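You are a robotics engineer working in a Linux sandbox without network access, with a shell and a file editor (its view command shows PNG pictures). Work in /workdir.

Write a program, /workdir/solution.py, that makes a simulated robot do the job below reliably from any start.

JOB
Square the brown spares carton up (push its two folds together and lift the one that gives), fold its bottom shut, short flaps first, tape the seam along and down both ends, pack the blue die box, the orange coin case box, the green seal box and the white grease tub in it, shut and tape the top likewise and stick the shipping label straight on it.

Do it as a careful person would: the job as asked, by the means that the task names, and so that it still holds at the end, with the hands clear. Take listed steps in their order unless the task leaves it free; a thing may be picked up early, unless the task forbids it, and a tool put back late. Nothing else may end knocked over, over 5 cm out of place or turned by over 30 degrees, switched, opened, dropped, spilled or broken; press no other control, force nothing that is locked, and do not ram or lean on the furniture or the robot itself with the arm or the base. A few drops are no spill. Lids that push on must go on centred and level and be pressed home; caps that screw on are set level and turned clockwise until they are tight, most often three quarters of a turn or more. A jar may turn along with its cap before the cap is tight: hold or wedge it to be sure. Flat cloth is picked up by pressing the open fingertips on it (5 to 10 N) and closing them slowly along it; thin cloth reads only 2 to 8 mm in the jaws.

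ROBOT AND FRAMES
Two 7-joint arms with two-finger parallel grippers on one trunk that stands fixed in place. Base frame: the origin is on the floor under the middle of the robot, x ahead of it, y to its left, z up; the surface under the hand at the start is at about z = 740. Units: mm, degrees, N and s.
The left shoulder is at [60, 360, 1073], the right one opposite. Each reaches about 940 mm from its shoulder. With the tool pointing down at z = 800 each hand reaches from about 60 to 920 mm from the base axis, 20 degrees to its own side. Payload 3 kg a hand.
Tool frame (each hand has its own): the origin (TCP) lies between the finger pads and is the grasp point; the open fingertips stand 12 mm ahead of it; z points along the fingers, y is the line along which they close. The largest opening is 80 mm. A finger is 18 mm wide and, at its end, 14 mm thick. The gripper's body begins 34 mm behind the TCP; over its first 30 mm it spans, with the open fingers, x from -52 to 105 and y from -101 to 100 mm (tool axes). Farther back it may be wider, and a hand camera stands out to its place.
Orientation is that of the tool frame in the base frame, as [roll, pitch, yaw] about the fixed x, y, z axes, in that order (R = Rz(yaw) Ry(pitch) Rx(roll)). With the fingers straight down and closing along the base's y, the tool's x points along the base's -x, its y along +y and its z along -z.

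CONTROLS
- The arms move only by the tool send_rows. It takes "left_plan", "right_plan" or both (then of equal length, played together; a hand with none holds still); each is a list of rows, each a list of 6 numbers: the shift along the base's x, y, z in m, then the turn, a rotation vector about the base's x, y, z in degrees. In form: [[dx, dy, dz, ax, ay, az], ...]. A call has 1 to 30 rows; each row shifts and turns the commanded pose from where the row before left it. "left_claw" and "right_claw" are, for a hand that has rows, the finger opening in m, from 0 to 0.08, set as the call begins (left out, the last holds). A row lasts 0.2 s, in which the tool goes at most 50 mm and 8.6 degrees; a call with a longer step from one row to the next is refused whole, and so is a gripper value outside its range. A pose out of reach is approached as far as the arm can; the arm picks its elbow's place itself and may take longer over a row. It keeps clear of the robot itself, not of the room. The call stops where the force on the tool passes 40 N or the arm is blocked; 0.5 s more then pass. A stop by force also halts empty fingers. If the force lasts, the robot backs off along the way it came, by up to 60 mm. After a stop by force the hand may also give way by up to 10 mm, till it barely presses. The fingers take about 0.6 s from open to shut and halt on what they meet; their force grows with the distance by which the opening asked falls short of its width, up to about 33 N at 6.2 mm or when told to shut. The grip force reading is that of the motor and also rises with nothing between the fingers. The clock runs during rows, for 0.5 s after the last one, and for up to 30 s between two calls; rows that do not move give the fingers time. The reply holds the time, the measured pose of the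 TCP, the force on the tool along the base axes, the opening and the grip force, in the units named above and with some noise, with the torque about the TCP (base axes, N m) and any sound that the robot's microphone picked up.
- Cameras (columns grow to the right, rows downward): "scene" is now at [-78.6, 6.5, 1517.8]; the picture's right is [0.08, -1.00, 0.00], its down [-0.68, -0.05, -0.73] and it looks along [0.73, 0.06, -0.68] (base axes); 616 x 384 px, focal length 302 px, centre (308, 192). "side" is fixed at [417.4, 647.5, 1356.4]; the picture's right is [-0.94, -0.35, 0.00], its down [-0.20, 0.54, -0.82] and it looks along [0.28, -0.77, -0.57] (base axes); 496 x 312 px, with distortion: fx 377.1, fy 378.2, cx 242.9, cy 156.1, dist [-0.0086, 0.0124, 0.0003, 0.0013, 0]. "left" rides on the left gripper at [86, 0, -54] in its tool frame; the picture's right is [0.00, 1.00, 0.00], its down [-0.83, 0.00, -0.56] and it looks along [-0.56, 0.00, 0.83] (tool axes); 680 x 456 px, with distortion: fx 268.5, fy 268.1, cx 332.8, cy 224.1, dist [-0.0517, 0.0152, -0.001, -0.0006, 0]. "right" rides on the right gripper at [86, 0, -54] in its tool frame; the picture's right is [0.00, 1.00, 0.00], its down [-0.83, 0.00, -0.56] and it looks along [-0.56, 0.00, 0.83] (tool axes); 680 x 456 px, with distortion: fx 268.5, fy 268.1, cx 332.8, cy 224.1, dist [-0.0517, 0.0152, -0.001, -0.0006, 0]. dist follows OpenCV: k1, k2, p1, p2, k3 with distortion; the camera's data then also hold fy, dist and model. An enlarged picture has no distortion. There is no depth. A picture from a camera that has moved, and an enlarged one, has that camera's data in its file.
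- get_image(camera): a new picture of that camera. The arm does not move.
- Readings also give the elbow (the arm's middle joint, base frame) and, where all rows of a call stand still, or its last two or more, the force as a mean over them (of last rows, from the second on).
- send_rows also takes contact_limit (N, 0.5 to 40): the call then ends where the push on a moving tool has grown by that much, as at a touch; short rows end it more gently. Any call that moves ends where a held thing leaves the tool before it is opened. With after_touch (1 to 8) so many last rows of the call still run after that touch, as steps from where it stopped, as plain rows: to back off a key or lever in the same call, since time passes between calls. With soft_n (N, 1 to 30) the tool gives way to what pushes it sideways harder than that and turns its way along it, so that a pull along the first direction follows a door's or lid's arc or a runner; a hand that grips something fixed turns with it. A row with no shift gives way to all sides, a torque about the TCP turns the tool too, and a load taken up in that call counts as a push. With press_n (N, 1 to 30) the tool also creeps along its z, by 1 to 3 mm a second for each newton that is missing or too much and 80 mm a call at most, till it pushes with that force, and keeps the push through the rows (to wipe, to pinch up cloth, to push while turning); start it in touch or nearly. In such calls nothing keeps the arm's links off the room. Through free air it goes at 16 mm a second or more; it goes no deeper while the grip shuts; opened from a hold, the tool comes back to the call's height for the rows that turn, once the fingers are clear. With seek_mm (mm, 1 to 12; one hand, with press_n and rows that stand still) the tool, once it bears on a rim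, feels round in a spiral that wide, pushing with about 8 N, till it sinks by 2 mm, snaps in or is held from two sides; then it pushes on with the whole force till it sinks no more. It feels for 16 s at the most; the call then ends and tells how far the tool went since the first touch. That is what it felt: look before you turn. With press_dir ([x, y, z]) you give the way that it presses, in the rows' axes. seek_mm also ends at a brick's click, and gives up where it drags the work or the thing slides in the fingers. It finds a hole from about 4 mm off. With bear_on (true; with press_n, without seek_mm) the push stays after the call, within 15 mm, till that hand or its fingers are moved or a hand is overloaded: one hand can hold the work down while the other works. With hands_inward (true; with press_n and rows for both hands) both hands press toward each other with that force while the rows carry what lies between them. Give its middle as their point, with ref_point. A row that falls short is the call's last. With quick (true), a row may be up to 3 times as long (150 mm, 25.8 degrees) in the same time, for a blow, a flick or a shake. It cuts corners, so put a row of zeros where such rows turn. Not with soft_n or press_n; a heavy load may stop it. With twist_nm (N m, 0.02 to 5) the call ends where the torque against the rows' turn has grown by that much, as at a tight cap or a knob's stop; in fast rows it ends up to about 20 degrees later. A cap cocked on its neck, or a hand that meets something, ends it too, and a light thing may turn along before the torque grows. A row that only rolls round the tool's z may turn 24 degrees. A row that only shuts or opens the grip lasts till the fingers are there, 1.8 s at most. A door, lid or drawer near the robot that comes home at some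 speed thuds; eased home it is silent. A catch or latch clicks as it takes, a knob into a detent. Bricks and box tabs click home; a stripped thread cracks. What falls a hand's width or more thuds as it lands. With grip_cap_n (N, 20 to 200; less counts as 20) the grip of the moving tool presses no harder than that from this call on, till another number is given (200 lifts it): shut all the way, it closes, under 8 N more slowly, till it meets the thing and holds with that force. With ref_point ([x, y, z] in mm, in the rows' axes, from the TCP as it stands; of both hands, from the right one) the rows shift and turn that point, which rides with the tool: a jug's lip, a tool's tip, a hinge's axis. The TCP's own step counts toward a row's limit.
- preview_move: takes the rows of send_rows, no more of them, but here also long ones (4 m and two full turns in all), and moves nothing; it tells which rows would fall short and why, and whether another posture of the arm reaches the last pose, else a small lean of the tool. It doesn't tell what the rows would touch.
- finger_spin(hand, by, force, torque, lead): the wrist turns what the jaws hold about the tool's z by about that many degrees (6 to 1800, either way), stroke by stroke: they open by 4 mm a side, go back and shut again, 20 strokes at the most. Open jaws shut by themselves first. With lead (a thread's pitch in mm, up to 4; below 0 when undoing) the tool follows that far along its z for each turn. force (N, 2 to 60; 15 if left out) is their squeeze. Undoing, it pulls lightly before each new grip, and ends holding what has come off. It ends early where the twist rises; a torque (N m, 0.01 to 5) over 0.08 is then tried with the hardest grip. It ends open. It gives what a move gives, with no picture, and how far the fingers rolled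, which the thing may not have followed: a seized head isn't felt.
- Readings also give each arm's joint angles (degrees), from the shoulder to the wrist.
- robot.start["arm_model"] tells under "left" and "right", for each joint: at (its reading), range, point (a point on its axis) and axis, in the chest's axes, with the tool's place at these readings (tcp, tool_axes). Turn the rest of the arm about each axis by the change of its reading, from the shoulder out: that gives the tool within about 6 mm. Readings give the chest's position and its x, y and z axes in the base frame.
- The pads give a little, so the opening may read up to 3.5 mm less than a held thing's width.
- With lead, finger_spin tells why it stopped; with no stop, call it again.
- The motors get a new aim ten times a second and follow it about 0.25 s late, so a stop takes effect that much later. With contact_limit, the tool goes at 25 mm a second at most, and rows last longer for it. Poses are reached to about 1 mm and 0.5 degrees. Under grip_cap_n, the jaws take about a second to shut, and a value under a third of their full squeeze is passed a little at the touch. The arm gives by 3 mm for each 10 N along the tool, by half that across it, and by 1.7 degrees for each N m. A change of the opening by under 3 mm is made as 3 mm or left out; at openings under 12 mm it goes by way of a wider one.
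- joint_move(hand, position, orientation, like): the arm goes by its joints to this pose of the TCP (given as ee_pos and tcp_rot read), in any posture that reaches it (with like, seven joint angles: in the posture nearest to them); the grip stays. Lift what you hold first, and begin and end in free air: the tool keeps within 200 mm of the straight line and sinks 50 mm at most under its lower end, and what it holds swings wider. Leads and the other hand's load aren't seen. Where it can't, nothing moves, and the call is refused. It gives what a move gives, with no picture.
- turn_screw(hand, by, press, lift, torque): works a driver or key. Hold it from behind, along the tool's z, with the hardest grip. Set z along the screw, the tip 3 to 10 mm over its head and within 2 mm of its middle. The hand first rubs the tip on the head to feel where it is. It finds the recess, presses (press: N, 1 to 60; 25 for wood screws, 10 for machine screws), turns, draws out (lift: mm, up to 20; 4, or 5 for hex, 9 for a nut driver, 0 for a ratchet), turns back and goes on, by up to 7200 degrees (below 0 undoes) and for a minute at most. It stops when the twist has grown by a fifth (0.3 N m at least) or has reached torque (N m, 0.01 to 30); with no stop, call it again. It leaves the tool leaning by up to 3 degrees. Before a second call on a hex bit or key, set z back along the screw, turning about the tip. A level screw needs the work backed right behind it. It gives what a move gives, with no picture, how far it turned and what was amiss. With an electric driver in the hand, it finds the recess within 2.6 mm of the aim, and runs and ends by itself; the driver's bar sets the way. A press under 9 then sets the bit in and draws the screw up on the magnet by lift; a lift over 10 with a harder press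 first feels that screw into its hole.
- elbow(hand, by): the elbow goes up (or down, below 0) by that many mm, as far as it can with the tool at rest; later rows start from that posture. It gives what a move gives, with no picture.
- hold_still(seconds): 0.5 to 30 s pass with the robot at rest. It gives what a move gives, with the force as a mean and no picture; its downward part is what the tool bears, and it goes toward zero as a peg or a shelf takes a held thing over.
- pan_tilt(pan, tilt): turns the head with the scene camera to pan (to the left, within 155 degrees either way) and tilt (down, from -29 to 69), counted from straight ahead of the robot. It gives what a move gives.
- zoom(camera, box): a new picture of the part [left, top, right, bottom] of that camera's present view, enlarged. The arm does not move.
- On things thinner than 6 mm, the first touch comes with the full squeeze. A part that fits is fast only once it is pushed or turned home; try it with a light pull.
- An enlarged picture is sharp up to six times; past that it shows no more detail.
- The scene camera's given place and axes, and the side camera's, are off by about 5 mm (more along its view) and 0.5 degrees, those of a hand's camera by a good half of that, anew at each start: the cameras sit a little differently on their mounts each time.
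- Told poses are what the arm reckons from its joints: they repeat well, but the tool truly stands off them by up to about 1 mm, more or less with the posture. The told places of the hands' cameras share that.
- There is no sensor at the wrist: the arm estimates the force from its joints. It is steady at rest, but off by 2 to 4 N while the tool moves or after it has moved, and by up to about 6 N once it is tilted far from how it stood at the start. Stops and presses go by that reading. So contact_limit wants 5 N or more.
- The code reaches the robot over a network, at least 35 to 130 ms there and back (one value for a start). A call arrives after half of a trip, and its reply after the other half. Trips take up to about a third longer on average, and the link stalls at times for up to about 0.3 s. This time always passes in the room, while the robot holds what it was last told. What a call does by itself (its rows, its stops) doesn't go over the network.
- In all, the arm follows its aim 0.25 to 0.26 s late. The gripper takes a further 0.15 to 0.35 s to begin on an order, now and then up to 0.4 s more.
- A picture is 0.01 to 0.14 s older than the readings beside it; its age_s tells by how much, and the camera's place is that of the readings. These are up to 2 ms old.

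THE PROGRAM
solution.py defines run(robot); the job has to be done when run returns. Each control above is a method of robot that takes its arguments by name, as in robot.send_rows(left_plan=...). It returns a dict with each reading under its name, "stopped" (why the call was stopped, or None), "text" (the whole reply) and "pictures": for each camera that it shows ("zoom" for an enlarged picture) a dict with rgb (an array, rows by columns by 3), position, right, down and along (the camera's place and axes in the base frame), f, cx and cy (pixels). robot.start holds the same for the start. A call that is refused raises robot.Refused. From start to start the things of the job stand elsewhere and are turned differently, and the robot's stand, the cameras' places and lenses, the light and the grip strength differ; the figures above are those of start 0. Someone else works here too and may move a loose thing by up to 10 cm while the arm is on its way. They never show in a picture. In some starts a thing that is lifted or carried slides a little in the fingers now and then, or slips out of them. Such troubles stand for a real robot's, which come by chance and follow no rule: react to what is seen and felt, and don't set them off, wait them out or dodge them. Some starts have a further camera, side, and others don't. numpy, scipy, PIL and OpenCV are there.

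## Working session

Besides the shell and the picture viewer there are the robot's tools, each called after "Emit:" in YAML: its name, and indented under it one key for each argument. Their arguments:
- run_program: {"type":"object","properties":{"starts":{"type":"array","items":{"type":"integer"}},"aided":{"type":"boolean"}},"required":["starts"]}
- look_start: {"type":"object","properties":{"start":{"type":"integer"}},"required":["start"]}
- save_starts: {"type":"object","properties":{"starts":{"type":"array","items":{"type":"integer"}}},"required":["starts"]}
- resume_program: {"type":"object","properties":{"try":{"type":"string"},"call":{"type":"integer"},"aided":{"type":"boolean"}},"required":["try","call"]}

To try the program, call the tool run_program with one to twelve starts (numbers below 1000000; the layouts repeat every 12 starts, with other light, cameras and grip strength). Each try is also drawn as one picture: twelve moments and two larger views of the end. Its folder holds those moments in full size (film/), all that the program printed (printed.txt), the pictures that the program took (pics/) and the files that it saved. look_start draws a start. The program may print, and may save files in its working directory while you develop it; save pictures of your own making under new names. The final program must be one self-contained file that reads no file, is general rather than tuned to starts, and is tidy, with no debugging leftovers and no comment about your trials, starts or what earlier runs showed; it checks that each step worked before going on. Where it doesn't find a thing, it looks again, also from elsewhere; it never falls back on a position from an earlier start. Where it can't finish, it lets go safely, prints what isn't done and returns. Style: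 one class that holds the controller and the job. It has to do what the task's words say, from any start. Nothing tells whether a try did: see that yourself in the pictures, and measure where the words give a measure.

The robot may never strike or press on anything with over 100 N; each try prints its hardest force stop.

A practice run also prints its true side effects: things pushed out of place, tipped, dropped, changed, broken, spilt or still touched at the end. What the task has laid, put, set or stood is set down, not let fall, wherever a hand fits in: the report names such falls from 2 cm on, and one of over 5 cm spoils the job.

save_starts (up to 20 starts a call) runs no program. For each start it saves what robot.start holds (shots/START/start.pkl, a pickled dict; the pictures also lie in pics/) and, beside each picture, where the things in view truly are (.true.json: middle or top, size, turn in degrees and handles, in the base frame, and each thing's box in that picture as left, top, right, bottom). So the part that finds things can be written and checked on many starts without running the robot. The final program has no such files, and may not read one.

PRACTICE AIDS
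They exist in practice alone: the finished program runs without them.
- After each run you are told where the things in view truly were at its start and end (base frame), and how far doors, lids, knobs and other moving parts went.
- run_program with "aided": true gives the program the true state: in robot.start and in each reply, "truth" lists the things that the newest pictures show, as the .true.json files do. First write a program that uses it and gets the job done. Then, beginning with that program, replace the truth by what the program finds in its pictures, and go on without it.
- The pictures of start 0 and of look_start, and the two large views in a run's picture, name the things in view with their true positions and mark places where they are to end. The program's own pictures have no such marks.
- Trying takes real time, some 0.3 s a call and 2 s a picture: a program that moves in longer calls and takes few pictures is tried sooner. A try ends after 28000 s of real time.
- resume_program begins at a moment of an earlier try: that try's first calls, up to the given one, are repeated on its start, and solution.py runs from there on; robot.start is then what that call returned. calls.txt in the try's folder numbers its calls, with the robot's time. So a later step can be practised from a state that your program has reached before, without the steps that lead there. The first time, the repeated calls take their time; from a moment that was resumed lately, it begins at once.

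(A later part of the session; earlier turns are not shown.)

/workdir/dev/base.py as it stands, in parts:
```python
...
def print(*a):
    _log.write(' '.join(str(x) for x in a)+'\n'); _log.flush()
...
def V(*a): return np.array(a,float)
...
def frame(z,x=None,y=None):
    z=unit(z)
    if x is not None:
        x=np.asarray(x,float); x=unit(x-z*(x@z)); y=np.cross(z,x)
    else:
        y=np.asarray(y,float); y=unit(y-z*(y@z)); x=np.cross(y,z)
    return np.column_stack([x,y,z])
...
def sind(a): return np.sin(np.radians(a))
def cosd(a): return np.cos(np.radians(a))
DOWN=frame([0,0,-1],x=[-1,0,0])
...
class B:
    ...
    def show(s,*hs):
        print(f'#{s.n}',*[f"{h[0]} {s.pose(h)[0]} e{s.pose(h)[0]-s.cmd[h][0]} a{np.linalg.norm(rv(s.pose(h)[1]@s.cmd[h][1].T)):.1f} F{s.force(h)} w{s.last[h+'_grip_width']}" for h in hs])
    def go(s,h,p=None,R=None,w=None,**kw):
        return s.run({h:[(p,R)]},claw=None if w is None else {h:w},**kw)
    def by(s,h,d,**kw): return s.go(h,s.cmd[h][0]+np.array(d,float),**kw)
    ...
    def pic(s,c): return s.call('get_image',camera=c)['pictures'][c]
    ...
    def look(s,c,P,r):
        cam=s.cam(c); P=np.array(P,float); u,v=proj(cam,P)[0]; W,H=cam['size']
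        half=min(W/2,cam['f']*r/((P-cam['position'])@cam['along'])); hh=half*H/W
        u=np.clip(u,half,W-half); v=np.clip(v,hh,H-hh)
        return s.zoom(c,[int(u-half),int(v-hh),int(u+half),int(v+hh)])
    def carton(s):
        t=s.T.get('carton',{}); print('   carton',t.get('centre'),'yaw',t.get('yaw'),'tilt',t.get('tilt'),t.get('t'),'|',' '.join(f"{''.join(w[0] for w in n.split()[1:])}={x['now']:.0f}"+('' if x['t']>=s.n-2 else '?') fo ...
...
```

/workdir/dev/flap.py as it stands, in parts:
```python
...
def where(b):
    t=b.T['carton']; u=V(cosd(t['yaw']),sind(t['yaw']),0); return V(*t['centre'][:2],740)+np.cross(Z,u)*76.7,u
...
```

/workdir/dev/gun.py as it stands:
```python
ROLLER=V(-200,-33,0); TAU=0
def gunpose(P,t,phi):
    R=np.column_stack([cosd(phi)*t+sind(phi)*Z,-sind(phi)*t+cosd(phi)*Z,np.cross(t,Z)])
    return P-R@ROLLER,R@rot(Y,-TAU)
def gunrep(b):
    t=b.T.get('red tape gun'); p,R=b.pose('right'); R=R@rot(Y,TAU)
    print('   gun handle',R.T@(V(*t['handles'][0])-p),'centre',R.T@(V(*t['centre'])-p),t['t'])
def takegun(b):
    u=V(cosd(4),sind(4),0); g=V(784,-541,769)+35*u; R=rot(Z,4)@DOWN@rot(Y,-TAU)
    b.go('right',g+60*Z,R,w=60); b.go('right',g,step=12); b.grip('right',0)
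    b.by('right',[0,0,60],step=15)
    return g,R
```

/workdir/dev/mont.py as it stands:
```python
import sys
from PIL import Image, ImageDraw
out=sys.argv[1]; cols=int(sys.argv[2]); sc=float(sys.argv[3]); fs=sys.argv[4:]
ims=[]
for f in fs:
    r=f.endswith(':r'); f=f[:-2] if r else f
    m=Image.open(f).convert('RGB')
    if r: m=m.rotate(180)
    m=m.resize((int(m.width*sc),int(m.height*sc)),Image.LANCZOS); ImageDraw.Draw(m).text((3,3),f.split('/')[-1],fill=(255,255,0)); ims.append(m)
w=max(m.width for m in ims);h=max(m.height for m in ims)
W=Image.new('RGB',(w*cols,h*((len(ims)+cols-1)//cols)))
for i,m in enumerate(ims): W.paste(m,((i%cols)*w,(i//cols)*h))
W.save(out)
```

```bash
cd /workdir; ./dev/pr
```

```text
   carton [595.0, -108.0, 866.0] yaw -90.0 tilt 90 1 | lbf=88 rbf=89 lw=88 rw=88
#2 l [ 599.6  250.4 1050.5] e[-0.4  0.4  0.5] a0.5 F[-1.4 -1.7  1.1] w80.0
#3 r [ 594.5 -108.8 1038. ] e[-0.5 -0.8  0. ] a0.2 F[-1.   0.5 -1. ] w49.9
#4 r [ 594.6 -108.6  978.1] e[-0.4 -0.6  0.1] a0.1 F[-0.5  0.5 -0.7] w49.9
#5 r [ 594.6 -108.7  977.6] e[-0.4 -0.7 -0.4] a0.0 F[-0.3  0.5 -0.7] w3.2
[3.8, 14.2, 22.4, 115.8, -6.9, 51.3, -60.1]
#6 r [ 653.4 -145.4  977.6] e[-0.7 -0.4 -0.4] a0.1 F[-1.3  1.4  0.6] w3.2
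[-6.4, 22.1, 28.9, 106.1, -12.7, 54.9, -140.0]
#7 r [ 653.3 -145.4  977.7] e[-0.8 -0.4 -0.3] a0.1 F[-1.   1.4  0.3] w40.0
#8 r [ 652.6 -145.1 1037.9] e[-1.5 -0.1 -0.1] a0.1 F[-0.4  0.8 -0.5] w40.0
   carton [653.0, -145.0, 866.0] yaw -12.0 tilt 90 9 | lbf=88 rbf=89 lw=87 rw=87
#10 r [ 620.  -301.1 1050.4] e[ 0.  -1.1  0.4] a0.4 F[-1.  1.  0.] w40.0
#11 l [693.7  48.2 973.3] e[-0.5 -0.8  0.4] a0.2 F[-0.7  1.2  2.9] w58.9 r [ 643.4 -189.9  973.6] e[-0.3 -1.   0.7] a0.4 F[-0.1  2.   0.2] w60.0
#12 l [684.2  -3.2 971.4] e[1.7 3.2 0.3] a0.3 F[0.7 9.9 1.9] w58.9 r [ 655.7 -138.2  971.9] e[ 0.3 -4.7  0.8] a0.5 F[-3.1 -7.2  0.4] w60.3
   carton [653.0, -144.0, 867.0] yaw -12.0 tilt 90 13 | bbf=28 fbf=25 lbf=88 rbf=89 lw=87 rw=87
#14 l [679.5 -25.8 955.9] e[1.6 1.9 1.9] a0.2 F[-0.4  8.4  3.8] w58.9 r [ 660.7 -116.2  955.4] e[ 0.7 -4.   1.4] a0.2 F[-2.6 -7.   3.5] w60.3
   carton [654.0, -143.0, 866.0] yaw -12.0 tilt 90 15 | bbf=58 fbf=55 lbf=89 rbf=89 lw=87 rw=87
#16 l [677.7 -34.6 939.1] e[1.5 1.1 4. ] a0.3 F[2.3 6.6 8.4] w59.2 r [ 662.3 -108.1  939.5] e[ 0.6 -3.8  4.4] a0.2 F[-1.8 -6.4  7.3] w60.3
   carton [654.0, -143.0, 866.0] yaw -12.0 tilt 90 17 | bbf=81 fbf=80 lbf=89 rbf=90 lw=87 rw=87
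hold 2
   carton [654.0, -143.0, 866.0] yaw -12.0 tilt 90 19 | bbf=82 fbf=80 lbf=89 rbf=90 lw=87 rw=87
#20 l [677.4 -28.3 954.7] e[-0.5 -0.6  0.7] a0.1 F[1.  2.5 2.3] w58.9 r [ 659.9 -113.3  954.7] e[-0.1 -1.1  0.7] a0.1 F[ 0.1 -0.9  0.5] w60.0
   carton [654.0, -142.0, 866.0] yaw -12.0 tilt 90 21 | bbf=61 fbf=57 lbf=89 rbf=89 lw=87 rw=87
#22 l [676.4 -35.9 937.6] e[ 0.2 -0.2  2.5] a0.2 F[-2.   5.6  8.2] w58.9 r [ 661.5 -106.8  939. ] e[-0.2 -2.5  3.9] a0.1 F[-1.1 -4.8  8.4] w60.0
   carton [653.0, -143.0, 866.0] yaw -12.0 tilt 90 23 | bbf=84 fbf=82 lbf=90 rbf=90 lw=87 rw=87
hold 6
   carton [653.0, -143.0, 866.0] yaw -12.0 tilt 90 25 | bbf=84 fbf=82 lbf=90 rbf=90 lw=87 rw=87
#26 l [ 700.7   81.2 1055.5] e[-0.5 -0.5  0.4] a0.2 F[-0.2  1.3  3.3] w58.9 r [ 636.  -223.1 1055.7] e[-0.7 -1.4  0.6] a0.1 F[-0.9  1.9  1.4] w60.0
   carton [653.0, -143.0, 866.0] yaw -12.0 tilt 90 27 | bbf=49 fbf=48 lbf=89 rbf=89 btf=2 lw=87 rw=87
```

```bash
cd /workdir/dev; tail -1 ../runs/033*/calls.txt; cat > e1.py <<'E'
def run(robot):
    b=B(robot); b.pic('scene'); c,u=where(b); v=np.cross(Z,u); t=-u; top=920.4; c=c+u*3.4; c[2]=top
    b.go('right',[640,-450,1050],DOWN); g,Rg=takegun(b); b.go('right',[700,-450,1000],DOWN); b.pic('right')
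    R=frame(-Z*cosd(20)-t*sind(20),x=t); p=c+t*95+Z*14
    b.go('left',p+Z*90,R,w=40); b.go('left',p+Z*55); b.go('left',p-Z*6,step=5,hold=2); b.pic('scene'); b.carton()
    E=c-t*125.4; K=c-t*113.4; N=c+t*113.4; ph=90
    def mv(P,ph,step=4):
        d=b.go('right',*gunpose(P,t,ph),step=step,hold=2); print('      at',((P-c)@t).round(),(P-c)[2].round(),b.last['right_moment'])
    b.go('right',*gunpose(E-t*20+Z*60,t,ph)); print(b.last['right_joint angles'])
    mv(E-t*10-Z*75,ph,15); mv(E+t*7-Z*75,ph,2.5)
    for z in range(-65,0,10): mv(E+t*7+Z*z,ph)
    b.run({'right':[gunpose(K+6*(-t*cosd(a)+Z*sind(a))+Z*3*sind(a),t,ph) for a in (0,30,60,90)]},step=3,hold=2)
    for d in range(10,125,10): mv(K+t*d+Z*9,ph)
    b.look('scene',c,150); b.carton()
    R2=frame(-Z*cosd(35)-v*sind(35),x=v); p2=c+t*30+v*64+Z*15
    b.by('left',Z*30+t*20,step=10); b.run({'left':[(p2+v*120+t*80+Z*40,R2),(p2+v*20+Z*20,R2)]},claw={'left':60}); b.go('left',p2-Z*6,step=3,hold=2); b.pic('scene'); b.carton()
    for d in range(130,226,10): mv(K+t*d+Z*9,np.interp(d,[120,210],[90,38]))
    b.run({'right':[gunpose(N+7*(t*sind(a)+Z*cosd(a)),t,38) for a in (0,30,60,90)]},step=3,hold=2); b.pic('scene'); b.carton()
    for z in range(-10,-80,-10): mv(N+t*6+Z*z,38)
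    print(b.last['right_joint angles']); b.pic('scene'); b.carton(); b.look('side',N,120)
    for ph in (46,52,58): mv(N+t*6-Z*70,ph)
    b.pic('scene'); b.carton(); b.look('side',N,120)
    for d in (30,60,90,120): mv(N+t*d-Z*70,50,10)
    b.look('side',N,120); b.look('scene',N,120)
E
./mk sq.py flap.py gun.py yaw.py e1.py
```

```text
148 282.6 s get_image
```

Emit:
resume_program:
  try: "033_start0"
  call: 148
  aided: true

```text
start 0: the program ran to its end; ended at 405 s after 73 calls; force stops 0; side effects: sp carton back bottom is still touched; sp gun is still touched; picture: runs/034_start0/film.png
truly, at the start (base frame, mm): brown spares carton middle [731.0, -161.0, 742.0], turned -105.0 degrees; blue die box middle [618.0, 131.0, 760.0], turned -73.0 degrees; brown spares carton inside top [688.0, -149.0, 818.0], turned -105.0 degrees; orange coin case box middle [624.0, 32.0, 757.0], turned -41.0 degrees; green seal box middle [724.0, 100.0, 752.0], turned -23.0 degrees; white grease tub middle [645.0, 223.0, 759.0], turned 169.0 degrees; shipping label middle [839.0, 260.0, 815.0], turned -95.0 degrees; brown spares carton back bottom flap middle [607.0, -283.0, 751.0], turned to 0.0 degrees (shut 90.0, open 0.0); brown spares carton back wall middle [693.0, -306.0, 751.0], turned to 178.0 degrees (shut 90.0, open 0.0); brown spares carton right bottom flap middle [602.0, -318.0, 744.0], turned to -0.0 degrees (shut 90.0, open 0.0); brown spares carton front bottom flap middle [645.0, -138.0, 742.0], turned to 0.0 degrees (shut 90.0, open 0.0); brown spares carton left bottom flap middle [658.0, -105.0, 748.0], turned to 0.0 degrees (shut 90.0, open 0.0); brown spares carton left wall middle [740.0, -127.0, 748.0], turned to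 2.0 degrees (shut 90.0, open 0.0); brown spares carton back top flap middle [779.0, -328.0, 751.0], turned to 0.0 degrees (shut 90.0, open 0.0); brown spares carton front top flap middle [817.0, -183.0, 742.0], turned to 0.0 degrees (shut 90.0, open 0.0); brown spares carton left top flap middle [822.0, -148.0, 748.0], turned to 0.0 degrees (shut 90.0, open 0.0)
truly, at the end (base frame, mm): brown spares carton middle [651.0, -137.0, 866.0], turned -14.0 degrees; blue die box middle [619.0, 419.0, 760.0], turned 0.0 degrees; brown spares carton inside top [670.0, -63.0, 911.0], turned -14.0 degrees; orange coin case box middle [719.0, 419.0, 757.0], turned 0.0 degrees; green seal box middle [819.0, 419.0, 752.0], turned -1.0 degrees; white grease tub middle [645.0, 223.0, 759.0], turned 169.0 degrees; shipping label middle [904.0, 316.0, 815.0], turned -169.0 degrees; brown spares carton back bottom flap middle [686.0, -27.0, 917.0], turned to 90.3 degrees (shut 90.0, open 0.0); brown spares carton left bottom flap middle [601.0, -47.0, 913.0], turned to 90.0 degrees (shut 90.0, open 0.0); brown spares carton back wall middle [695.0, 10.0, 866.0], turned to 92.6 degrees (shut 90.0, open 0.0); red tape gun middle [387.0, -7.0, 981.0], turned -12.0 degrees; brown spares carton front bottom flap middle [660.0, -100.0, 917.0], turned to 90.3 degrees (shut 90.0, open 0.0); brown spares carton left wall middle [565.0, -36.0, 866.0], turned to 87.4 degrees (shut 90.0, open 0.0); brown spares carton right bottom flap middle [745.0, -80.0, 913.0], turned to 90.1 degrees (shut 90.0, open 0.0); brown spares carton back top flap middle [695.0, 11.0, 778.0], turned to -0.9 degrees (shut 90.0, open 0.0); brown spares carton right wall middle [782.0, -91.0, 866.0], turned to 87.4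 degrees (shut 90.0, open 0.0)
truly, parts that move: brown spares carton back bottom flap turns from 90 (shut) to 0 (open) degrees: 0 at the start, 0 to 90.3 on the way, 90.3 at the end; brown spares carton back wall turns from 90 (shut) to 0 (open) degrees: 178 at the start, 91.6 to 178 on the way, 92.6 at the end; brown spares carton right bottom flap turns from 90 (shut) to 0 (open) degrees: -0 at the start, -0 to 90.1 on the way, 90.1 at the end; brown spares carton front bottom flap turns from 90 (shut) to 0 (open) degrees: 0 at the start, 0 to 90.3 on the way, 90.3 at the end; brown spares carton left bottom flap turns from 90 (shut) to 0 (open) degrees: 0 at the start, 0 to 90 on the way, 90 at the end; brown spares carton left wall turns from 90 (shut) to 0 (open) degrees: 2 at the start, 2 to 88.4 on the way, 87.4 at the end; brown spares carton back top flap turns from 90 (shut) to 0 (open) degrees: 0 at the start, -1 to 2.2 on the way, -0.9 at the end; brown spares carton front top flap turns from 90 (shut) to 0 (open) degrees: 0 at the start, 0 to 1.4 on the way, 1.3 at the end
```

```bash
cd /workdir; ./dev/pr 400 | awk '/^#/{printf "%s", $0; next} {print}' | cut -c1-170; ./dev/zm 3 0.8 1 6
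```

```text
#2 r [ 639.1 -449.7 1050.6] e[-0.9  0.3  0.6] a0.1 F[-0.1  1.9 -0.9] w60.0#3 r [ 819.3 -537.5  830.8] e[0.4 1.1 1.8] a0.4 F[-0.4  1.7 -0.1] w60.0#4 r [ 818.4 -538.5  768.
#13 r [ 847.8 -105.3 1180.4] e[1.  0.5 0. ] a0.4 F[-0.6  1.2 -1.3] w22.0[-11.5, 46.4, 30.4, 65.0, 76.5, 62.3, 71.5]
#14 r [ 838.1 -102.9 1045.7] e[1.1 0.8 0.3] a0.2 F[-0.8  0.3 -0.5] w22.0      at -135.0 -75.0 [-0.46, 0.3, 0.12]
#15 r [ 822.2 -101.1 1046.4] e[ 1.8 -0.9  1. ] a1.4 F[ 4.2  0.5 -1.3] w22.0      at -118.0 -75.0 [-0.38, -0.61, -0.01]
#16 r [ 822.3 -100.9 1055.9] e[ 1.9 -0.7  0.5] a1.3 F[ 3.6  1.  -2.6] w22.0      at -118.0 -65.0 [-0.18, -0.51, 0.09]
#17 r [ 822.2 -101.1 1065.7] e[ 1.8 -0.9  0.3] a1.3 F[ 3.9  0.1 -2.8] w22.0      at -118.0 -55.0 [-0.33, -0.49, 0.19]
   !! ['heard: rip']
#18 r [ 822.3 -101.1 1075.6] e[ 1.9 -0.9  0.2] a1.3 F[ 3.8 -0.1 -2.6] w22.0      at -118.0 -45.0 [-0.35, -0.61, 0.14]
   !! ['heard: rip']
#19 r [ 822.  -101.1 1085.6] e[ 1.6 -0.9  0.2] a1.2 F[ 4.5  0.8 -2.5] w22.0      at -118.0 -35.0 [-0.44, -0.57, 0.16]
#20 r [ 822.  -101.5 1095.2] e[ 1.6 -1.3 -0.2] a1.2 F[ 4.3  0.2 -2.2] w22.0      at -118.0 -25.0 [-0.37, -0.51, 0.22]
#21 r [ 822.1 -101.3 1105.1] e[ 1.7 -1.1 -0.3] a1.2 F[ 3.3  0.7 -2.5] w22.0      at -118.0 -15.0 [-0.38, -0.58, 0.05]
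   !! ['heard: rip']
#22 r [ 821.9 -101.3 1114.9] e[ 1.5 -1.1 -0.5] a1.2 F[ 3.2  0.3 -2.8] w22.0      at -118.0 -5.0 [-0.45, -0.49, 0.16]
#23 r [ 816.4  -99.2 1129.8] e[ 0.9 -0.1  0.4] a0.6 F[3.3 0.1 0.1] w22.0   !! ['heard: rip']
#24 r [ 805.8  -95.4 1131.8] e[0.1 1.6 2.4] a0.5 F[1.9 0.9 5.3] w22.0      at -103.0 9.0 [-0.14, 0.21, 0.32]
#25 r [ 795.8  -93.7 1131.7] e[-0.1  1.3  2.3] a0.4 F[1.9 1.3 6.2] w22.0      at -93.0 9.0 [-0.17, 0.34, 0.3]
   !! ['heard: rip']
#26 r [ 785.9  -91.6 1131.9] e[-0.2  1.3  2.5] a0.5 F[1.7 0.8 5.2] w22.0      at -83.0 9.0 [0.01, 0.32, 0.23]
#27 r [ 776.2  -90.  1131.7] e[-0.1  0.8  2.3] a0.5 F[2.3 0.  7.1] w22.0      at -73.0 9.0 [-0.22, 0.26, 0.29]
   !! ['heard: rip']
#28 r [ 766.3  -87.2 1131.7] e[-0.3  1.5  2.3] a0.6 F[2.3 1.3 7.4] w22.0      at -63.0 9.0 [-0.3, 0.31, 0.41]
#29 r [ 756.9  -85.9 1131.7] e[0.1 0.7 2.3] a0.5 F[2.8 0.8 7.1] w22.0      at -53.0 9.0 [-0.05, 0.22, 0.41]
   !! ['heard: rip']
#30 r [ 746.3  -83.5 1131.8] e[-0.7  1.1  2.4] a0.5 F[3.3 1.2 7.5] w22.0      at -43.0 9.0 [-0.2, 0.38, 0.4]
   !! ['heard: rip']
#31 r [ 736.2  -81.  1131.6] e[-1.   1.5  2.2] a0.5 F[2.9 1.9 7.1] w22.0      at -33.0 9.0 [-0.26, 0.28, 0.44]
#32 r [ 726.6  -79.1 1131.8] e[-0.8  1.3  2.4] a0.4 F[2.1 1.7 6.9] w22.0      at -23.0 9.0 [-0.41, 0.37, 0.16]
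   !! ['heard: rip']
#33 r [ 717.   -77.7 1131.5] e[-0.7  0.6  2.1] a0.5 F[1.7 2.1 7. ] w22.0      at -13.0 9.0 [-0.21, 0.31, 0.17]
#34 r [ 707.   -74.8 1131.5] e[-0.9  1.5  2.1] a0.6 F[2.5 1.2 7.2] w22.0      at -3.0 9.0 [-0.19, 0.3, 0.24]
   !! ['heard: rip']
#35 r [ 696.7  -73.1 1131.4] e[-1.4  1.1  2. ] a0.6 F[2.3 1.4 7.5] w22.0      at 7.0 9.0 [-0.25, 0.47, 0.23]
   carton [651.0, -133.0, 866.0] yaw -14.0 tilt 90 36 | bbf=90 fbf=90 lbf=90 rbf=90 btf=2? lw=87 rw=87?
#37 l [560.5 -43.9 957.9] e[ 0.7  0.9 -0.5] a0.4 F[-0.9 -0.1  1.7] w40.9#38 l [660.9  20.5 955.1] e[ 0.5  0.8 -0.3] a0.4 F[-0.2  2.5  2.8] w60.0#39 l [656.8   0.4 933.1] 
#41 r [ 667.5  -66.7 1133.9] e[-1.   1.2  2.2] a0.4 F[1.3 1.3 7.9] w22.0      at 17.0 9.0 [-0.36, 0.21, 0.38]
   !! ['heard: rip']
#42 r [ 637.8  -60.1 1134.1] e[-0.9  1.4  2.1] a0.4 F[ 2.7 -0.1  6.8] w22.0      at 27.0 9.0 [-0.37, 0.04, 0.32]
#43 r [ 608.6  -54.1 1132.2] e[-0.4  1.1  2.1] a0.4 F[1.4 0.2 7. ] w22.0      at 37.0 9.0 [-0.18, 0.16, 0.49]
   !! ['heard: rip']
#44 r [ 578.6  -47.4 1128. ] e[-1.   1.6  1.7] a0.7 F[1.8 1.8 5.5] w22.0      at 47.0 9.0 [-0.15, -0.16, 0.39]
#45 r [ 550.1  -40.9 1121.8] e[-0.6  1.9  1.3] a0.7 F[2.4 2.  7.2] w22.0      at 57.0 9.0 [-0.57, -0.28, 0.2]
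   !! ['heard: rip']
#46 r [ 521.8  -34.9 1113.4] e[-0.6  1.9  0.7] a0.8 F[2.4 1.4 5.5] w22.0      at 67.0 9.0 [-0.36, -0.35, 0.43]
#47 r [ 494.8  -29.5 1104.2] e[-0.2  1.5  1.2] a0.5 F[-0.1  1.5  5.5] w22.0      at 77.0 9.0 [-0.32, -0.2, 0.22]
   !! ['heard: rip']
#48 r [ 468.2  -23.8 1092.4] e[-0.4  1.6  0.8] a0.4 F[1.4 2.3 4.7] w22.0      at 87.0 9.0 [-0.36, -0.07, 0.42]
#49 r [ 443.1  -17.7 1078.9] e[-0.4  2.4  0.4] a0.7 F[1.7 1.1 2.8] w22.0      at 97.0 9.0 [-0.16, -0.13, 0.49]
#50 r [ 434.   -16.1 1079.2] e[0.3 1.9 0.7] a0.6 F[2.2 1.3 1.6] w22.0      at 107.0 9.0 [-0.27, 0.02, 0.27]
   !! ['heard: rip']
#51 r [ 418.4  -11.3 1072.9] e[-1.8  3.8  3.4] a1.7 F[-4.   1.6 13.4] w22.0   carton [650.0, -137.0, 866.0] yaw -14.0 tilt 90 52 | bbf=90 fbf=90 lbf=90 rbf=90 lw=87 rw=87
#53 r [ 420.1  -12.7 1062. ] e[-1.1  2.6  2.5] a2.0 F[-1.6  1.5 10.3] w23.5      at 119.0 -10.0 [-0.86, -0.91, 0.14]
#54 r [ 420.5  -13.  1052.5] e[-0.7  2.3  3. ] a2.3 F[-1.2  2.1 11.5] w24.4      at 119.0 -20.0 [-0.74, -1.11, 0.09]
   !! ['heard: rip']
#55 r [ 420.8  -12.3 1042.9] e[-0.4  3.   3.4] a2.4 F[-1.1  1.9 11.5] w25.8      at 119.0 -30.0 [-0.83, -1.13, 0.16]
#56 r [ 420.4  -12.4 1033.3] e[-0.8  2.9  3.8] a2.7 F[-0.3  2.5 11.5] w27.0      at 119.0 -40.0 [-0.67, -1.03, 0.17]
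   !! ['heard: rip']
#57 r [ 420.5  -12.  1023.5] e[-0.7  3.3  4. ] a3.1 F[-0.9  2.6 11.6] w28.1      at 119.0 -50.0 [-0.69, -1.41, 0.2]
#58 r [ 421.   -12.2 1013.4] e[-0.2  3.1  3.9] a3.3 F[-0.3  2.3 12.5] w29.6      at 119.0 -60.0 [-0.73, -1.49, 0.14]
#59 r [ 420.3  -12.2 1003.5] e[-0.9  3.1  4. ] a3.4 F[ 0.   3.3 13. ] w31.0      at 119.0 -70.0 [-0.81, -1.62, 0.23]
[-21.7, -1.2, 49.5, 154.1, 126.6, 74.4, -33.7]
   carton [651.0, -137.0, 866.0] yaw -14.0 tilt 90 60 | bbf=90 fbf=90 lbf=90 rbf=90 lw=87 rw=87
   !! ['heard: rip']
#63 r [ 442.3  -17.  1021.9] e[-0.5  2.9  4.7] a4.1 F[-2.   1.6 12. ] w32.2      at 119.0 -70.0 [-0.7, -1.99, 0.14]
   !! ['heard: rip']
#64 r [ 459.8  -20.8 1033.8] e[-0.7  2.9  5.5] a4.5 F[-1.3  2.5 14.9] w33.1      at 119.0 -70.0 [-0.68, -2.35, 0.26]
#65 r [ 477.9  -24.1 1044.4] e[-1.3  3.5  6.9] a5.0 F[-3.2  1.9 16. ] w34.5      at 119.0 -70.0 [-0.5, -2.44, 0.1]
   carton [651.0, -137.0, 866.0] yaw -14.0 tilt 90 66 | bbf=90 fbf=90 lbf=90 rbf=90 lw=87 rw=87
   !! ['heard: rip']
#68 r [ 431.   -15.4 1028.1] e[0.  2.  3.3] a2.1 F[0.8 0.7 7.7] w34.8      at 143.0 -70.0 [-0.62, -1.24, 0.39]
   !! ['heard: rip']
#69 r [ 401.6   -9.4 1027.3] e[-0.   1.8  2.5] a2.4 F[1.  0.5 8.7] w34.8      at 173.0 -70.0 [-0.55, -1.21, 0.05]
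   !! ['heard: rip, snap']
#70 r [ 371.6   -3.2 1024.7] e[-0.7  1.7 -0.1] a0.7 F[ 0.3  0.7 -0.7] w24.9      at 203.0 -70.0 [-0.15, 0.59, 0.19]
#71 r [ 341.5    2.7 1025.7] e[-1.5  1.4  0.9] a0.3 F[0.3 1.2 0.3] w24.9      at 233.0 -70.0 [-0.38, 0.43, 0.09]
```

View /tmp/m.png

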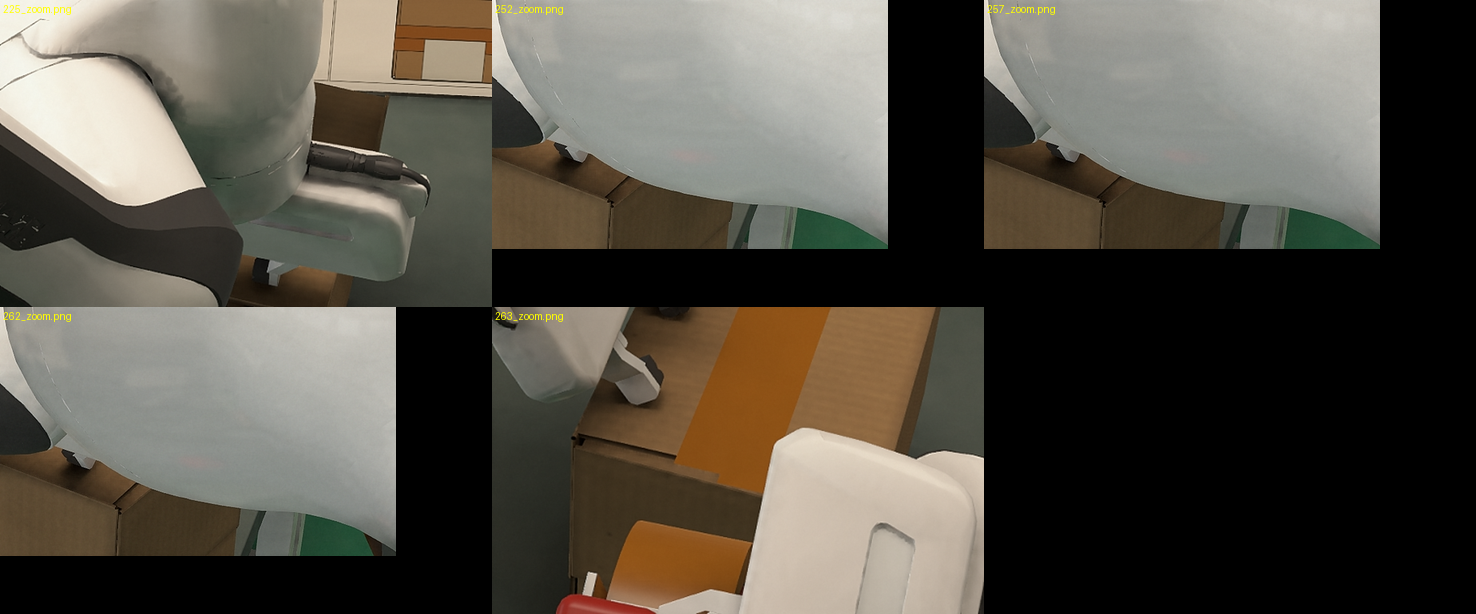

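```bash
cd /workdir; ./dev/pr 14 | tail -7; grep -n "" runs/034*/calls.txt | sed -n '196,199p'; cd dev; cat > e1.py <<'E'
def run(robot):
    b=B(robot); b.pic('scene'); u=V(cosd(-12),sind(-12),0); v=np.cross(Z,u); t=-u; top=920.4; c=V(653,-143,top)+v*76.7+u*3.4
    K=c-t*113.4; N=c+t*113.4
    b.cmd['right']=gunpose(K+t*220+Z*9,t,38)
    def mv(P,ph,step=4):
        d=b.go('right',*gunpose(P,t,ph),step=step,hold=2); print('      at',((P-c)@t).round(),(P-c)[2].round(),b.last['right_moment'])
    mv(N+t*4+Z*9,38); mv(N+t*18+Z*6,38); mv(N+t*18-Z*10,38)
    for d in (14,11,8,5): mv(N+t*d-Z*10,38,2)
    for z in range(-20,-80,-10): mv(N+t*5+Z*z,38)
    print(b.last['right_joint angles']); b.pic('scene'); b.carton(); b.look('right',N,80)
    for ph in (44,50,56): mv(N+t*5-Z*70,ph)
    b.pic('scene'); b.carton(); b.look('right',N,80)
    for d in (30,60,90,120,150): mv(N+t*d-Z*70,50,10)
    b.go('right',V(550,-400,1050),DOWN);  b.look('scene',N,120); b.pic('right')
E
./mk sq.py flap.py gun.py yaw.py e1.py
```

```text
#10 l [579.7 -48.8 989.5] e[0.4 0.1 0.1] a0.4 F[-0.7  0.5  1.7] w40.9
#11 l [580.6 -48.9 933.3] e[1.3 0.  4.9] a0.5 F[-1.6  1.2 12.4] w40.3
   carton [652.0, -133.0, 866.0] yaw -15.0 tilt 90 12 | bbf=90 fbf=89 lbf=90 rbf=90 btf=2? lw=87 rw=87
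#13 r [ 847.8 -105.3 1180.4] e[1.  0.5 0. ] a0.4 F[-0.6  1.2 -1.3] w22.0
[-11.5, 46.4, 30.4, 65.0, 76.5, 62.3, 71.5]
#14 r [ 838.1 -102.9 1045.7] e[1.1 0.8 0.3] a0.2 F[-0.8  0.3 -0.5] w22.0
      at -135.0 -75.0 [-0.46, 0.3, 0.12]
196:196 372.8 s send_rows
197:197 375.3 s send_rows
198:198 376.9 s send_rows
199:199 379.6 s send_rows
```

Emit:
resume_program:
  try: "034_start0"
  call: 198
  aided: true

```text
start 0: the program ran to its end; ended at 416 s after 29 calls; force stops 0; side effects: sp carton back bottom is still touched; picture: runs/035_start0/film.png
truly, at the start (base frame, mm): brown spares carton middle [731.0, -161.0, 742.0], turned -105.0 degrees; blue die box middle [618.0, 131.0, 760.0], turned -73.0 degrees; brown spares carton inside top [688.0, -149.0, 818.0], turned -105.0 degrees; orange coin case box middle [624.0, 32.0, 757.0], turned -41.0 degrees; green seal box middle [724.0, 100.0, 752.0], turned -23.0 degrees; white grease tub middle [645.0, 223.0, 759.0], turned 169.0 degrees; shipping label middle [839.0, 260.0, 815.0], turned -95.0 degrees; brown spares carton back bottom flap middle [607.0, -283.0, 751.0], turned to 0.0 degrees (shut 90.0, open 0.0); brown spares carton back wall middle [693.0, -306.0, 751.0], turned to 178.0 degrees (shut 90.0, open 0.0); brown spares carton right bottom flap middle [602.0, -318.0, 744.0], turned to -0.0 degrees (shut 90.0, open 0.0); brown spares carton front bottom flap middle [645.0, -138.0, 742.0], turned to 0.0 degrees (shut 90.0, open 0.0); brown spares carton left bottom flap middle [658.0, -105.0, 748.0], turned to 0.0 degrees (shut 90.0, open 0.0); brown spares carton left wall middle [740.0, -127.0, 748.0], turned to 2.0 degrees (shut 90.0, open 0.0); brown spares carton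 back top flap middle [779.0, -328.0, 751.0], turned to 0.0 degrees (shut 90.0, open 0.0); brown spares carton front top flap middle [817.0, -183.0, 742.0], turned to 0.0 degrees (shut 90.0, open 0.0); brown spares carton left top flap middle [822.0, -148.0, 748.0], turned to 0.0 degrees (shut 90.0, open 0.0)
truly, at the end (base frame, mm): brown spares carton middle [668.0, -126.0, 867.0], turned -29.0 degrees; blue die box middle [619.0, 419.0, 760.0], turned 0.0 degrees; brown spares carton inside top [705.0, -59.0, 911.0], turned -29.0 degrees; orange coin case box middle [719.0, 419.0, 757.0], turned 0.0 degrees; green seal box middle [819.0, 419.0, 752.0], turned -1.0 degrees; white grease tub middle [645.0, 223.0, 759.0], turned 169.0 degrees; shipping label middle [904.0, 316.0, 815.0], turned -169.0 degrees; brown spares carton left bottom flap middle [643.0, -26.0, 914.0], turned to 89.6 degrees (shut 90.0, open 0.0); brown spares carton back bottom flap middle [730.0, -28.0, 918.0], turned to 89.0 degrees (shut 90.0, open 0.0); brown spares carton left wall middle [610.0, -6.0, 866.0], turned to 87.4 degrees (shut 90.0, open 0.0); brown spares carton front bottom flap middle [682.0, -99.0, 940.0], turned to 52.6 degrees (shut 90.0, open 0.0); brown spares carton back wall middle [748.0, 5.0, 867.0], turned to 92.6 degrees (shut 90.0, open 0.0); brown spares carton right bottom flap middle [773.0, -95.0, 914.0], turned to 89.7 degrees (shut 90.0, open 0.0); brown spares carton left top flap middle [610.0, -6.0, 782.0], turned to 0.0 degrees (shut 90.0, open 0.0); brown spares carton back top flap middle [748.0, 5.0, 778.0], turned to 0.3 degrees (shut 90.0, open 0.0); brown spares carton right wall middle [806.0, -115.0, 867.0], turned to 87.4 degrees (shut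 90.0, open 0.0)
truly, parts that move: brown spares carton back bottom flap turns from 90 (shut) to 0 (open) degrees: 0 at the start, 0 to 90 on the way, 89 at the end; brown spares carton back wall turns from 90 (shut) to 0 (open) degrees: 178 at the start, 92.5 to 178 on the way, 92.6 at the end; brown spares carton right bottom flap turns from 90 (shut) to 0 (open) degrees: -0 at the start, -0 to 89.7 on the way, 89.7 at the end; brown spares carton front bottom flap turns from 90 (shut) to 0 (open) degrees: 0 at the start, 0 to 89.6 on the way, 52.6 at the end; brown spares carton left bottom flap turns from 90 (shut) to 0 (open) degrees: 0 at the start, 0 to 89.7 on the way, 89.6 at the end; brown spares carton left wall turns from 90 (shut) to 0 (open) degrees: 2 at the start, 2 to 87.5 on the way, 87.4 at the end; brown spares carton back top flap turns from 90 (shut) to 0 (open) degrees: 0 at the start, 0 to 2.1 on the way, 0.3 at the end; brown spares carton front top flap turns from 90 (shut) to 0 (open) degrees: 0 at the start, 0 to 1.4 on the way, 1.3 at the end
```

```bash
cd /workdir; ./dev/pr 400 | awk '/^#/{printf "%s", $0; next} {print}' | cut -c1-170; python3 dev/mont.py /tmp/m.png 2 0.8 runs/035*/pics/*zoom.png runs/035*/pics/*right.png
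```

```text
#2 r [ 423.6  -15.  1079. ] e[0.4 0.7 0.5] a0.6 F[0.6 0.6 2.5] w0.0      at 117.0 9.0 [-0.2, 0.13, 0.22]
#3 r [ 410.8  -11.9 1075.5] e[ 1.3  0.9 -0. ] a0.6 F[1.1 0.1 3.7] w0.0      at 131.0 6.0 [-0.11, 0.09, 0.32]
#4 r [ 410.3  -12.1 1059.9] e[0.8 0.7 0.4] a0.6 F[0.4 1.8 3.8] w0.0      at 131.0 -10.0 [-0.24, 0.32, 0.2]
#5 r [ 413.8  -12.6 1060.2] e[0.4 1.1 0.7] a0.6 F[-0.4  1.8  3.1] w0.0      at 127.0 -10.0 [-0.26, 0.27, 0.11]
#6 r [ 417.3  -12.9 1059.9] e[1.  1.4 0.4] a0.6 F[-0.1  1.2  2.6] w0.0      at 124.0 -10.0 [-0.28, 0.35, 0.1]
#7 r [ 419.9  -13.8 1060.1] e[0.7 1.1 0.6] a0.6 F[-0.5  1.5  2.4] w0.0      at 121.0 -10.0 [-0.22, 0.28, 0.06]
#8 r [ 423.4  -14.8 1060.3] e[1.2 0.7 0.8] a0.6 F[-1.3  1.7  2.4] w0.0      at 118.0 -10.0 [-0.27, 0.19, 0.04]
#9 r [ 423.1  -14.5 1049.8] e[0.9 1.  0.3] a0.6 F[-0.4  0.6  3.3] w0.0      at 118.0 -20.0 [-0.24, 0.19, 0.14]
#10 r [ 423.1  -14.  1039.7] e[0.9 1.5 0.2] a0.6 F[-0.6  1.   3.3] w0.0      at 118.0 -30.0 [-0.16, 0.18, 0.29]
#11 r [ 422.9  -14.3 1029.8] e[0.7 1.2 0.3] a0.6 F[-0.4  0.9  2.9] w0.0      at 118.0 -40.0 [-0.25, 0.33, 0.25]
#12 r [ 422.8  -14.3 1020.5] e[0.6 1.2 1. ] a0.6 F[0.1 0.7 3.2] w0.0      at 118.0 -50.0 [-0.28, 0.31, 0.13]
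#13 r [ 423.4  -14.6 1010.2] e[1.2 0.9 0.7] a0.6 F[0.3 1.1 3.7] w0.0      at 118.0 -60.0 [-0.24, 0.05, 0.37]
#14 r [ 422.7  -14.4 1000.8] e[0.5 1.1 1.3] a0.6 F[-0.2  0.6  3.3] w0.0      at 118.0 -70.0 [-0.17, 0.31, 0.2]
[-20.5, -0.1, 47.6, 153.9, 126.1, 74.4, -31.1]
   carton [668.0, -126.0, 866.0] yaw -29.0 tilt 90 15 | bbf=89 fbf=53 lbf=90 rbf=90 lw=87 rw=87
#17 r [ 439.5  -18.3 1014.1] e[1.3 0.6 1. ] a0.4 F[-0.9  1.8  1.8] w0.0      at 118.0 -70.0 [-0.28, 0.22, 0.22]
#18 r [ 456.7  -22.2 1026.1] e[1.3 0.4 1.3] a0.6 F[-1.   1.4  2.3] w0.0      at 118.0 -70.0 [-0.03, 0.19, 0.06]
#19 r [ 475.5  -25.8 1035.6] e[1.7 0.7 0.9] a0.6 F[-1.   2.   4.2] w0.0      at 118.0 -70.0 [-0.36, 0.22, -0.15]
   carton [668.0, -126.0, 866.0] yaw -29.0 tilt 90 20 | bbf=89 fbf=53 lbf=90 rbf=90 lw=87 rw=87
#22 r [ 432.3  -17.  1025.5] e[1.3 0.4 0.7] a0.3 F[1.8 2.3 3.4] w0.0      at 143.0 -70.0 [-0.35, 0.33, 0.5]
#23 r [ 403.9  -11.2 1025.9] e[ 2.3 -0.   1.1] a0.3 F[0.4 1.7 3.1] w0.0      at 173.0 -70.0 [-0.22, 0.01, 0.27]
#24 r [ 374.4   -4.4 1026.2] e[2.1 0.5 1.4] a0.3 F[0.8 0.  3.3] w0.0      at 203.0 -70.0 [-0.25, 0.17, 0.2]
#25 r [ 344.1    1.8 1025.7] e[1.1 0.5 0.9] a0.3 F[0.7 1.8 2.4] w0.0      at 233.0 -70.0 [-0.02, -0.1, 0.15]
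#26 r [ 315.     7.7 1026. ] e[1.4 0.1 1.2] a0.3 F[0.7 2.  2.8] w0.0      at 263.0 -70.0 [-0.23, -0.07, 0.29]
#27 r [ 552.  -399.1 1051.4] e[2.  0.9 1.4] a0.8 F[0.3 2.6 0. ] w0.0
```

View /tmp/m.png

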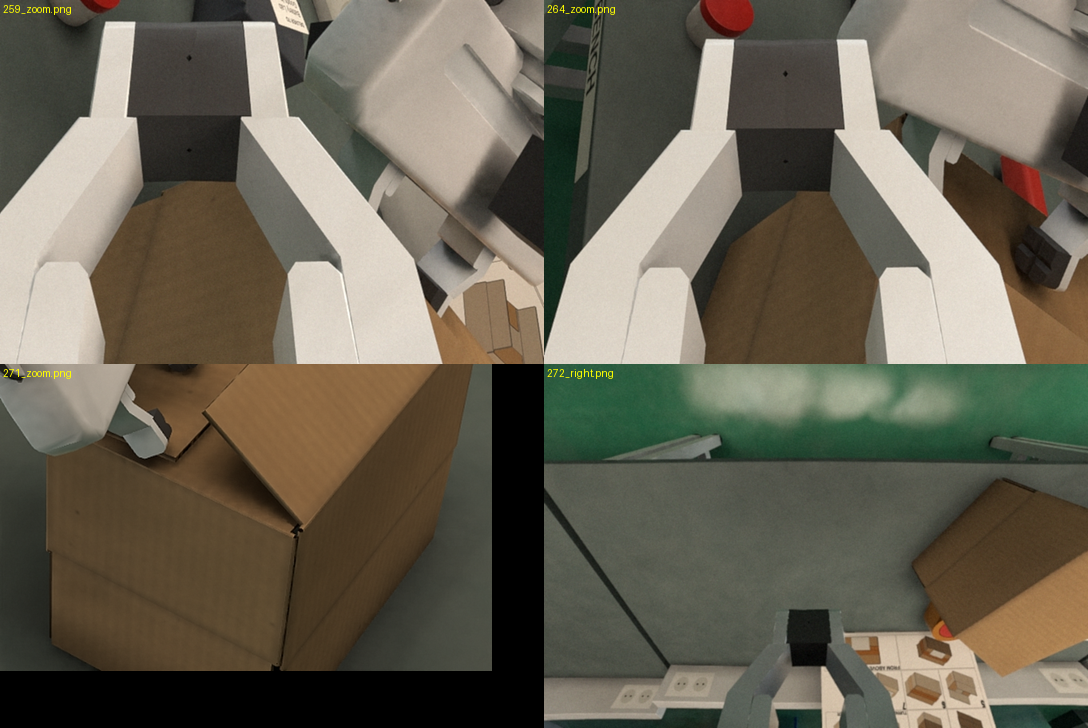

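```bash
cd /workdir; cat runs/035*/printed.txt | head; sed -n '149,200p' runs/035*/calls.txt | tr '\n' ';'; echo; sed -n '149,200p' runs/034*/calls.txt | tr '\n' ';'; ls runs/035*/film runs/035*/pics; ./dev/pr 9 runs/034_start0
```

```text
149 282.6 s get_image;150 285.4 s send_rows;151 287.4 s send_rows;152 288.9 s send_rows;153 291.0 s send_rows;154 292.6 s send_rows;155 295.1 s send_rows;156 295.2 s get_image;157 298.3 s send_rows;158 299.2 s send_rows;159 302.7 s send_rows;160 302.8 s get_image;161 306.9 s send_rows;162 310.6 s send_rows;163 312.9 s send_rows;164 314.5 s send_rows;165 316.0 s send_rows;166 317.6 s send_rows;167 319.1 s send_rows;168 320.6 s send_rows;169 322.2 s send_rows;170 323.8 s send_rows;171 326.3 s send_rows;172 327.8 s send_rows;173 329.4 s send_rows;174 330.9 s send_rows;175 332.5 s send_rows;176 334.0 s send_rows;177 335.6 s send_rows;178 337.1 s send_rows;179 338.7 s send_rows;180 340.1 s send_rows;181 341.7 s send_rows;182 343.2 s send_rows;183 344.8 s send_rows;184 344.8 s zoom;185 346.2 s send_rows;186 349.7 s send_rows;187 352.9 s send_rows;188 352.9 s get_image;189 355.4 s send_rows;190 358.0 s send_rows;191 360.6 s send_rows;192 363.1 s send_rows;193 365.7 s send_rows;194 368.2 s send_rows;195 370.8 s send_rows;196 373.3 s send_rows;197 375.8 s send_rows;198 377.4 s send_rows;199 377.4 s get_image;200 379.0 s send_rows;
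149 282.6 s get_image;150 285.4 s send_rows;151 287.4 s send_rows;152 288.9 s send_rows;153 291.0 s send_rows;154 292.6 s send_rows;155 295.1 s send_rows;156 295.2 s get_image;157 298.3 s send_rows;158 299.2 s send_rows;159 302.7 s send_rows;160 302.8 s get_image;161 306.9 s send_rows;162 310.0 s send_rows;163 312.3 s send_rows;164 313.9 s send_rows;165 315.4 s send_rows;166 317.0 s send_rows;167 318.5 s send_rows;168 320.1 s send_rows;169 321.6 s send_rows;170 323.1 s send_rows;171 325.7 s send_rows;172 327.2 s send_rows;173 328.8 s send_rows;174 330.3 s send_rows;175 331.9 s send_rows;176 333.4 s send_rows;177 335.0 s send_rows;178 336.5 s send_rows;179 338.1 s send_rows;180 339.6 s send_rows;181 341.1 s send_rows;182 342.7 s send_rows;183 344.2 s send_rows;184 344.3 s zoom;185 345.6 s send_rows;186 349.2 s send_rows;187 352.3 s send_rows;188 352.4 s get_image;189 354.9 s send_rows;190 357.5 s send_rows;191 360.0 s send_rows;192 362.6 s send_rows;193 365.1 s send_rows;194 367.7 s send_rows;195 370.2 s send_rows;196 372.8 s send_rows;197 375.3 s send_rows;198 376.9 s send_rows;199 379.6 s send_rows;200 379.6 s get_image;runs/035_start0/film:
00_283s.png
01_298s.png
02_314s.png
03_314s.png
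04_332s.png
05_353s.png
06_373s.png
07_377s.png
08_397s.png
09_397s.png
10_404s.png
11_416s.png

runs/035_start0/pics:
244_scene.json
244_scene.png
258_scene.json
258_scene.png
259_zoom.json
259_zoom.png
263_scene.json
263_scene.png
264_zoom.json
264_zoom.png
271_zoom.json
271_zoom.png
272_right.json
272_right.png
#2 r [ 639.1 -449.7 1050.6] e[-0.9  0.3  0.6] a0.1 F[-0.1  1.9 -0.9] w60.0
#3 r [ 819.3 -537.5  830.8] e[0.4 1.1 1.8] a0.4 F[-0.4  1.7 -0.1] w60.0
#4 r [ 818.4 -538.5  768.9] e[-0.5  0.1 -0.1] a0.3 F[-0.5  1.3  0.2] w60.0
#5 r [ 818.  -538.3  768.8] e[-0.9  0.3 -0.2] a0.4 F[1.7 1.  0. ] w22.0
#6 r [ 818.2 -538.2  829.2] e[-0.7  0.4  0.2] a0.4 F[-1.4  1.4 -4.1] w22.0
#7 r [ 699.9 -449.6 1000.1] e[-0.1  0.4  0.1] a0.4 F[-0.7  1.  -3.6] w22.0
#9 l [ 579.8  -48.8 1025.1] e[0.5 0.1 0.7] a0.7 F[ 0.4 -0.3  2.4] w40.9
#10 l [579.7 -48.8 989.5] e[0.4 0.1 0.1] a0.4 F[-0.7  0.5  1.7] w40.9
#11 l [580.6 -48.9 933.3] e[1.3 0.  4.9] a0.5 F[-1.6  1.2 12.4] w40.3
```

View /workdir/runs/035_start0/film.png

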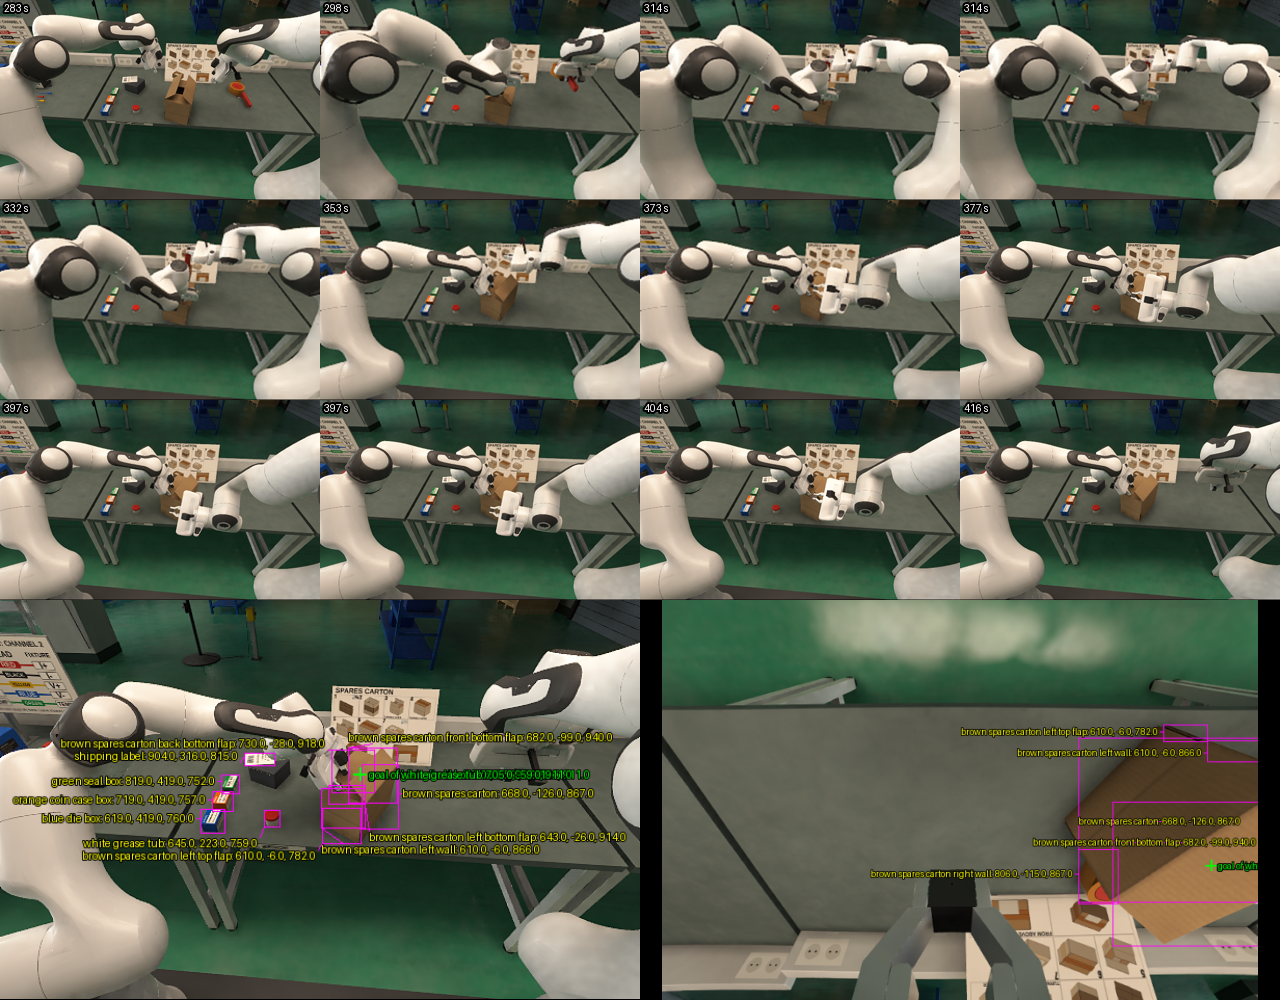

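```bash
cd /workdir/dev; cat > e2.py <<'E'
def run(robot):
    b=B(robot); b.show('right'); print(robot.start['text']); b.pic('scene'); b.carton(); print(b.T.get('red tape gun'))
    u=V(cosd(-12),sind(-12),0); v=np.cross(Z,u); t=-u; top=920.4; c=V(653,-143,top)+v*76.7+u*3.4; E=c-t*125.4
    b.cmd['right']=gunpose(E-t*20+Z*60,t,90); b.pic('right')
    d=b.go('right',*gunpose(E-t*10-Z*75,t,90),step=15,hold=2); print(d['text']);b.pic('right')
E
./mk sq.py flap.py gun.py yaw.py e2.py
```

```text
(no output)
```

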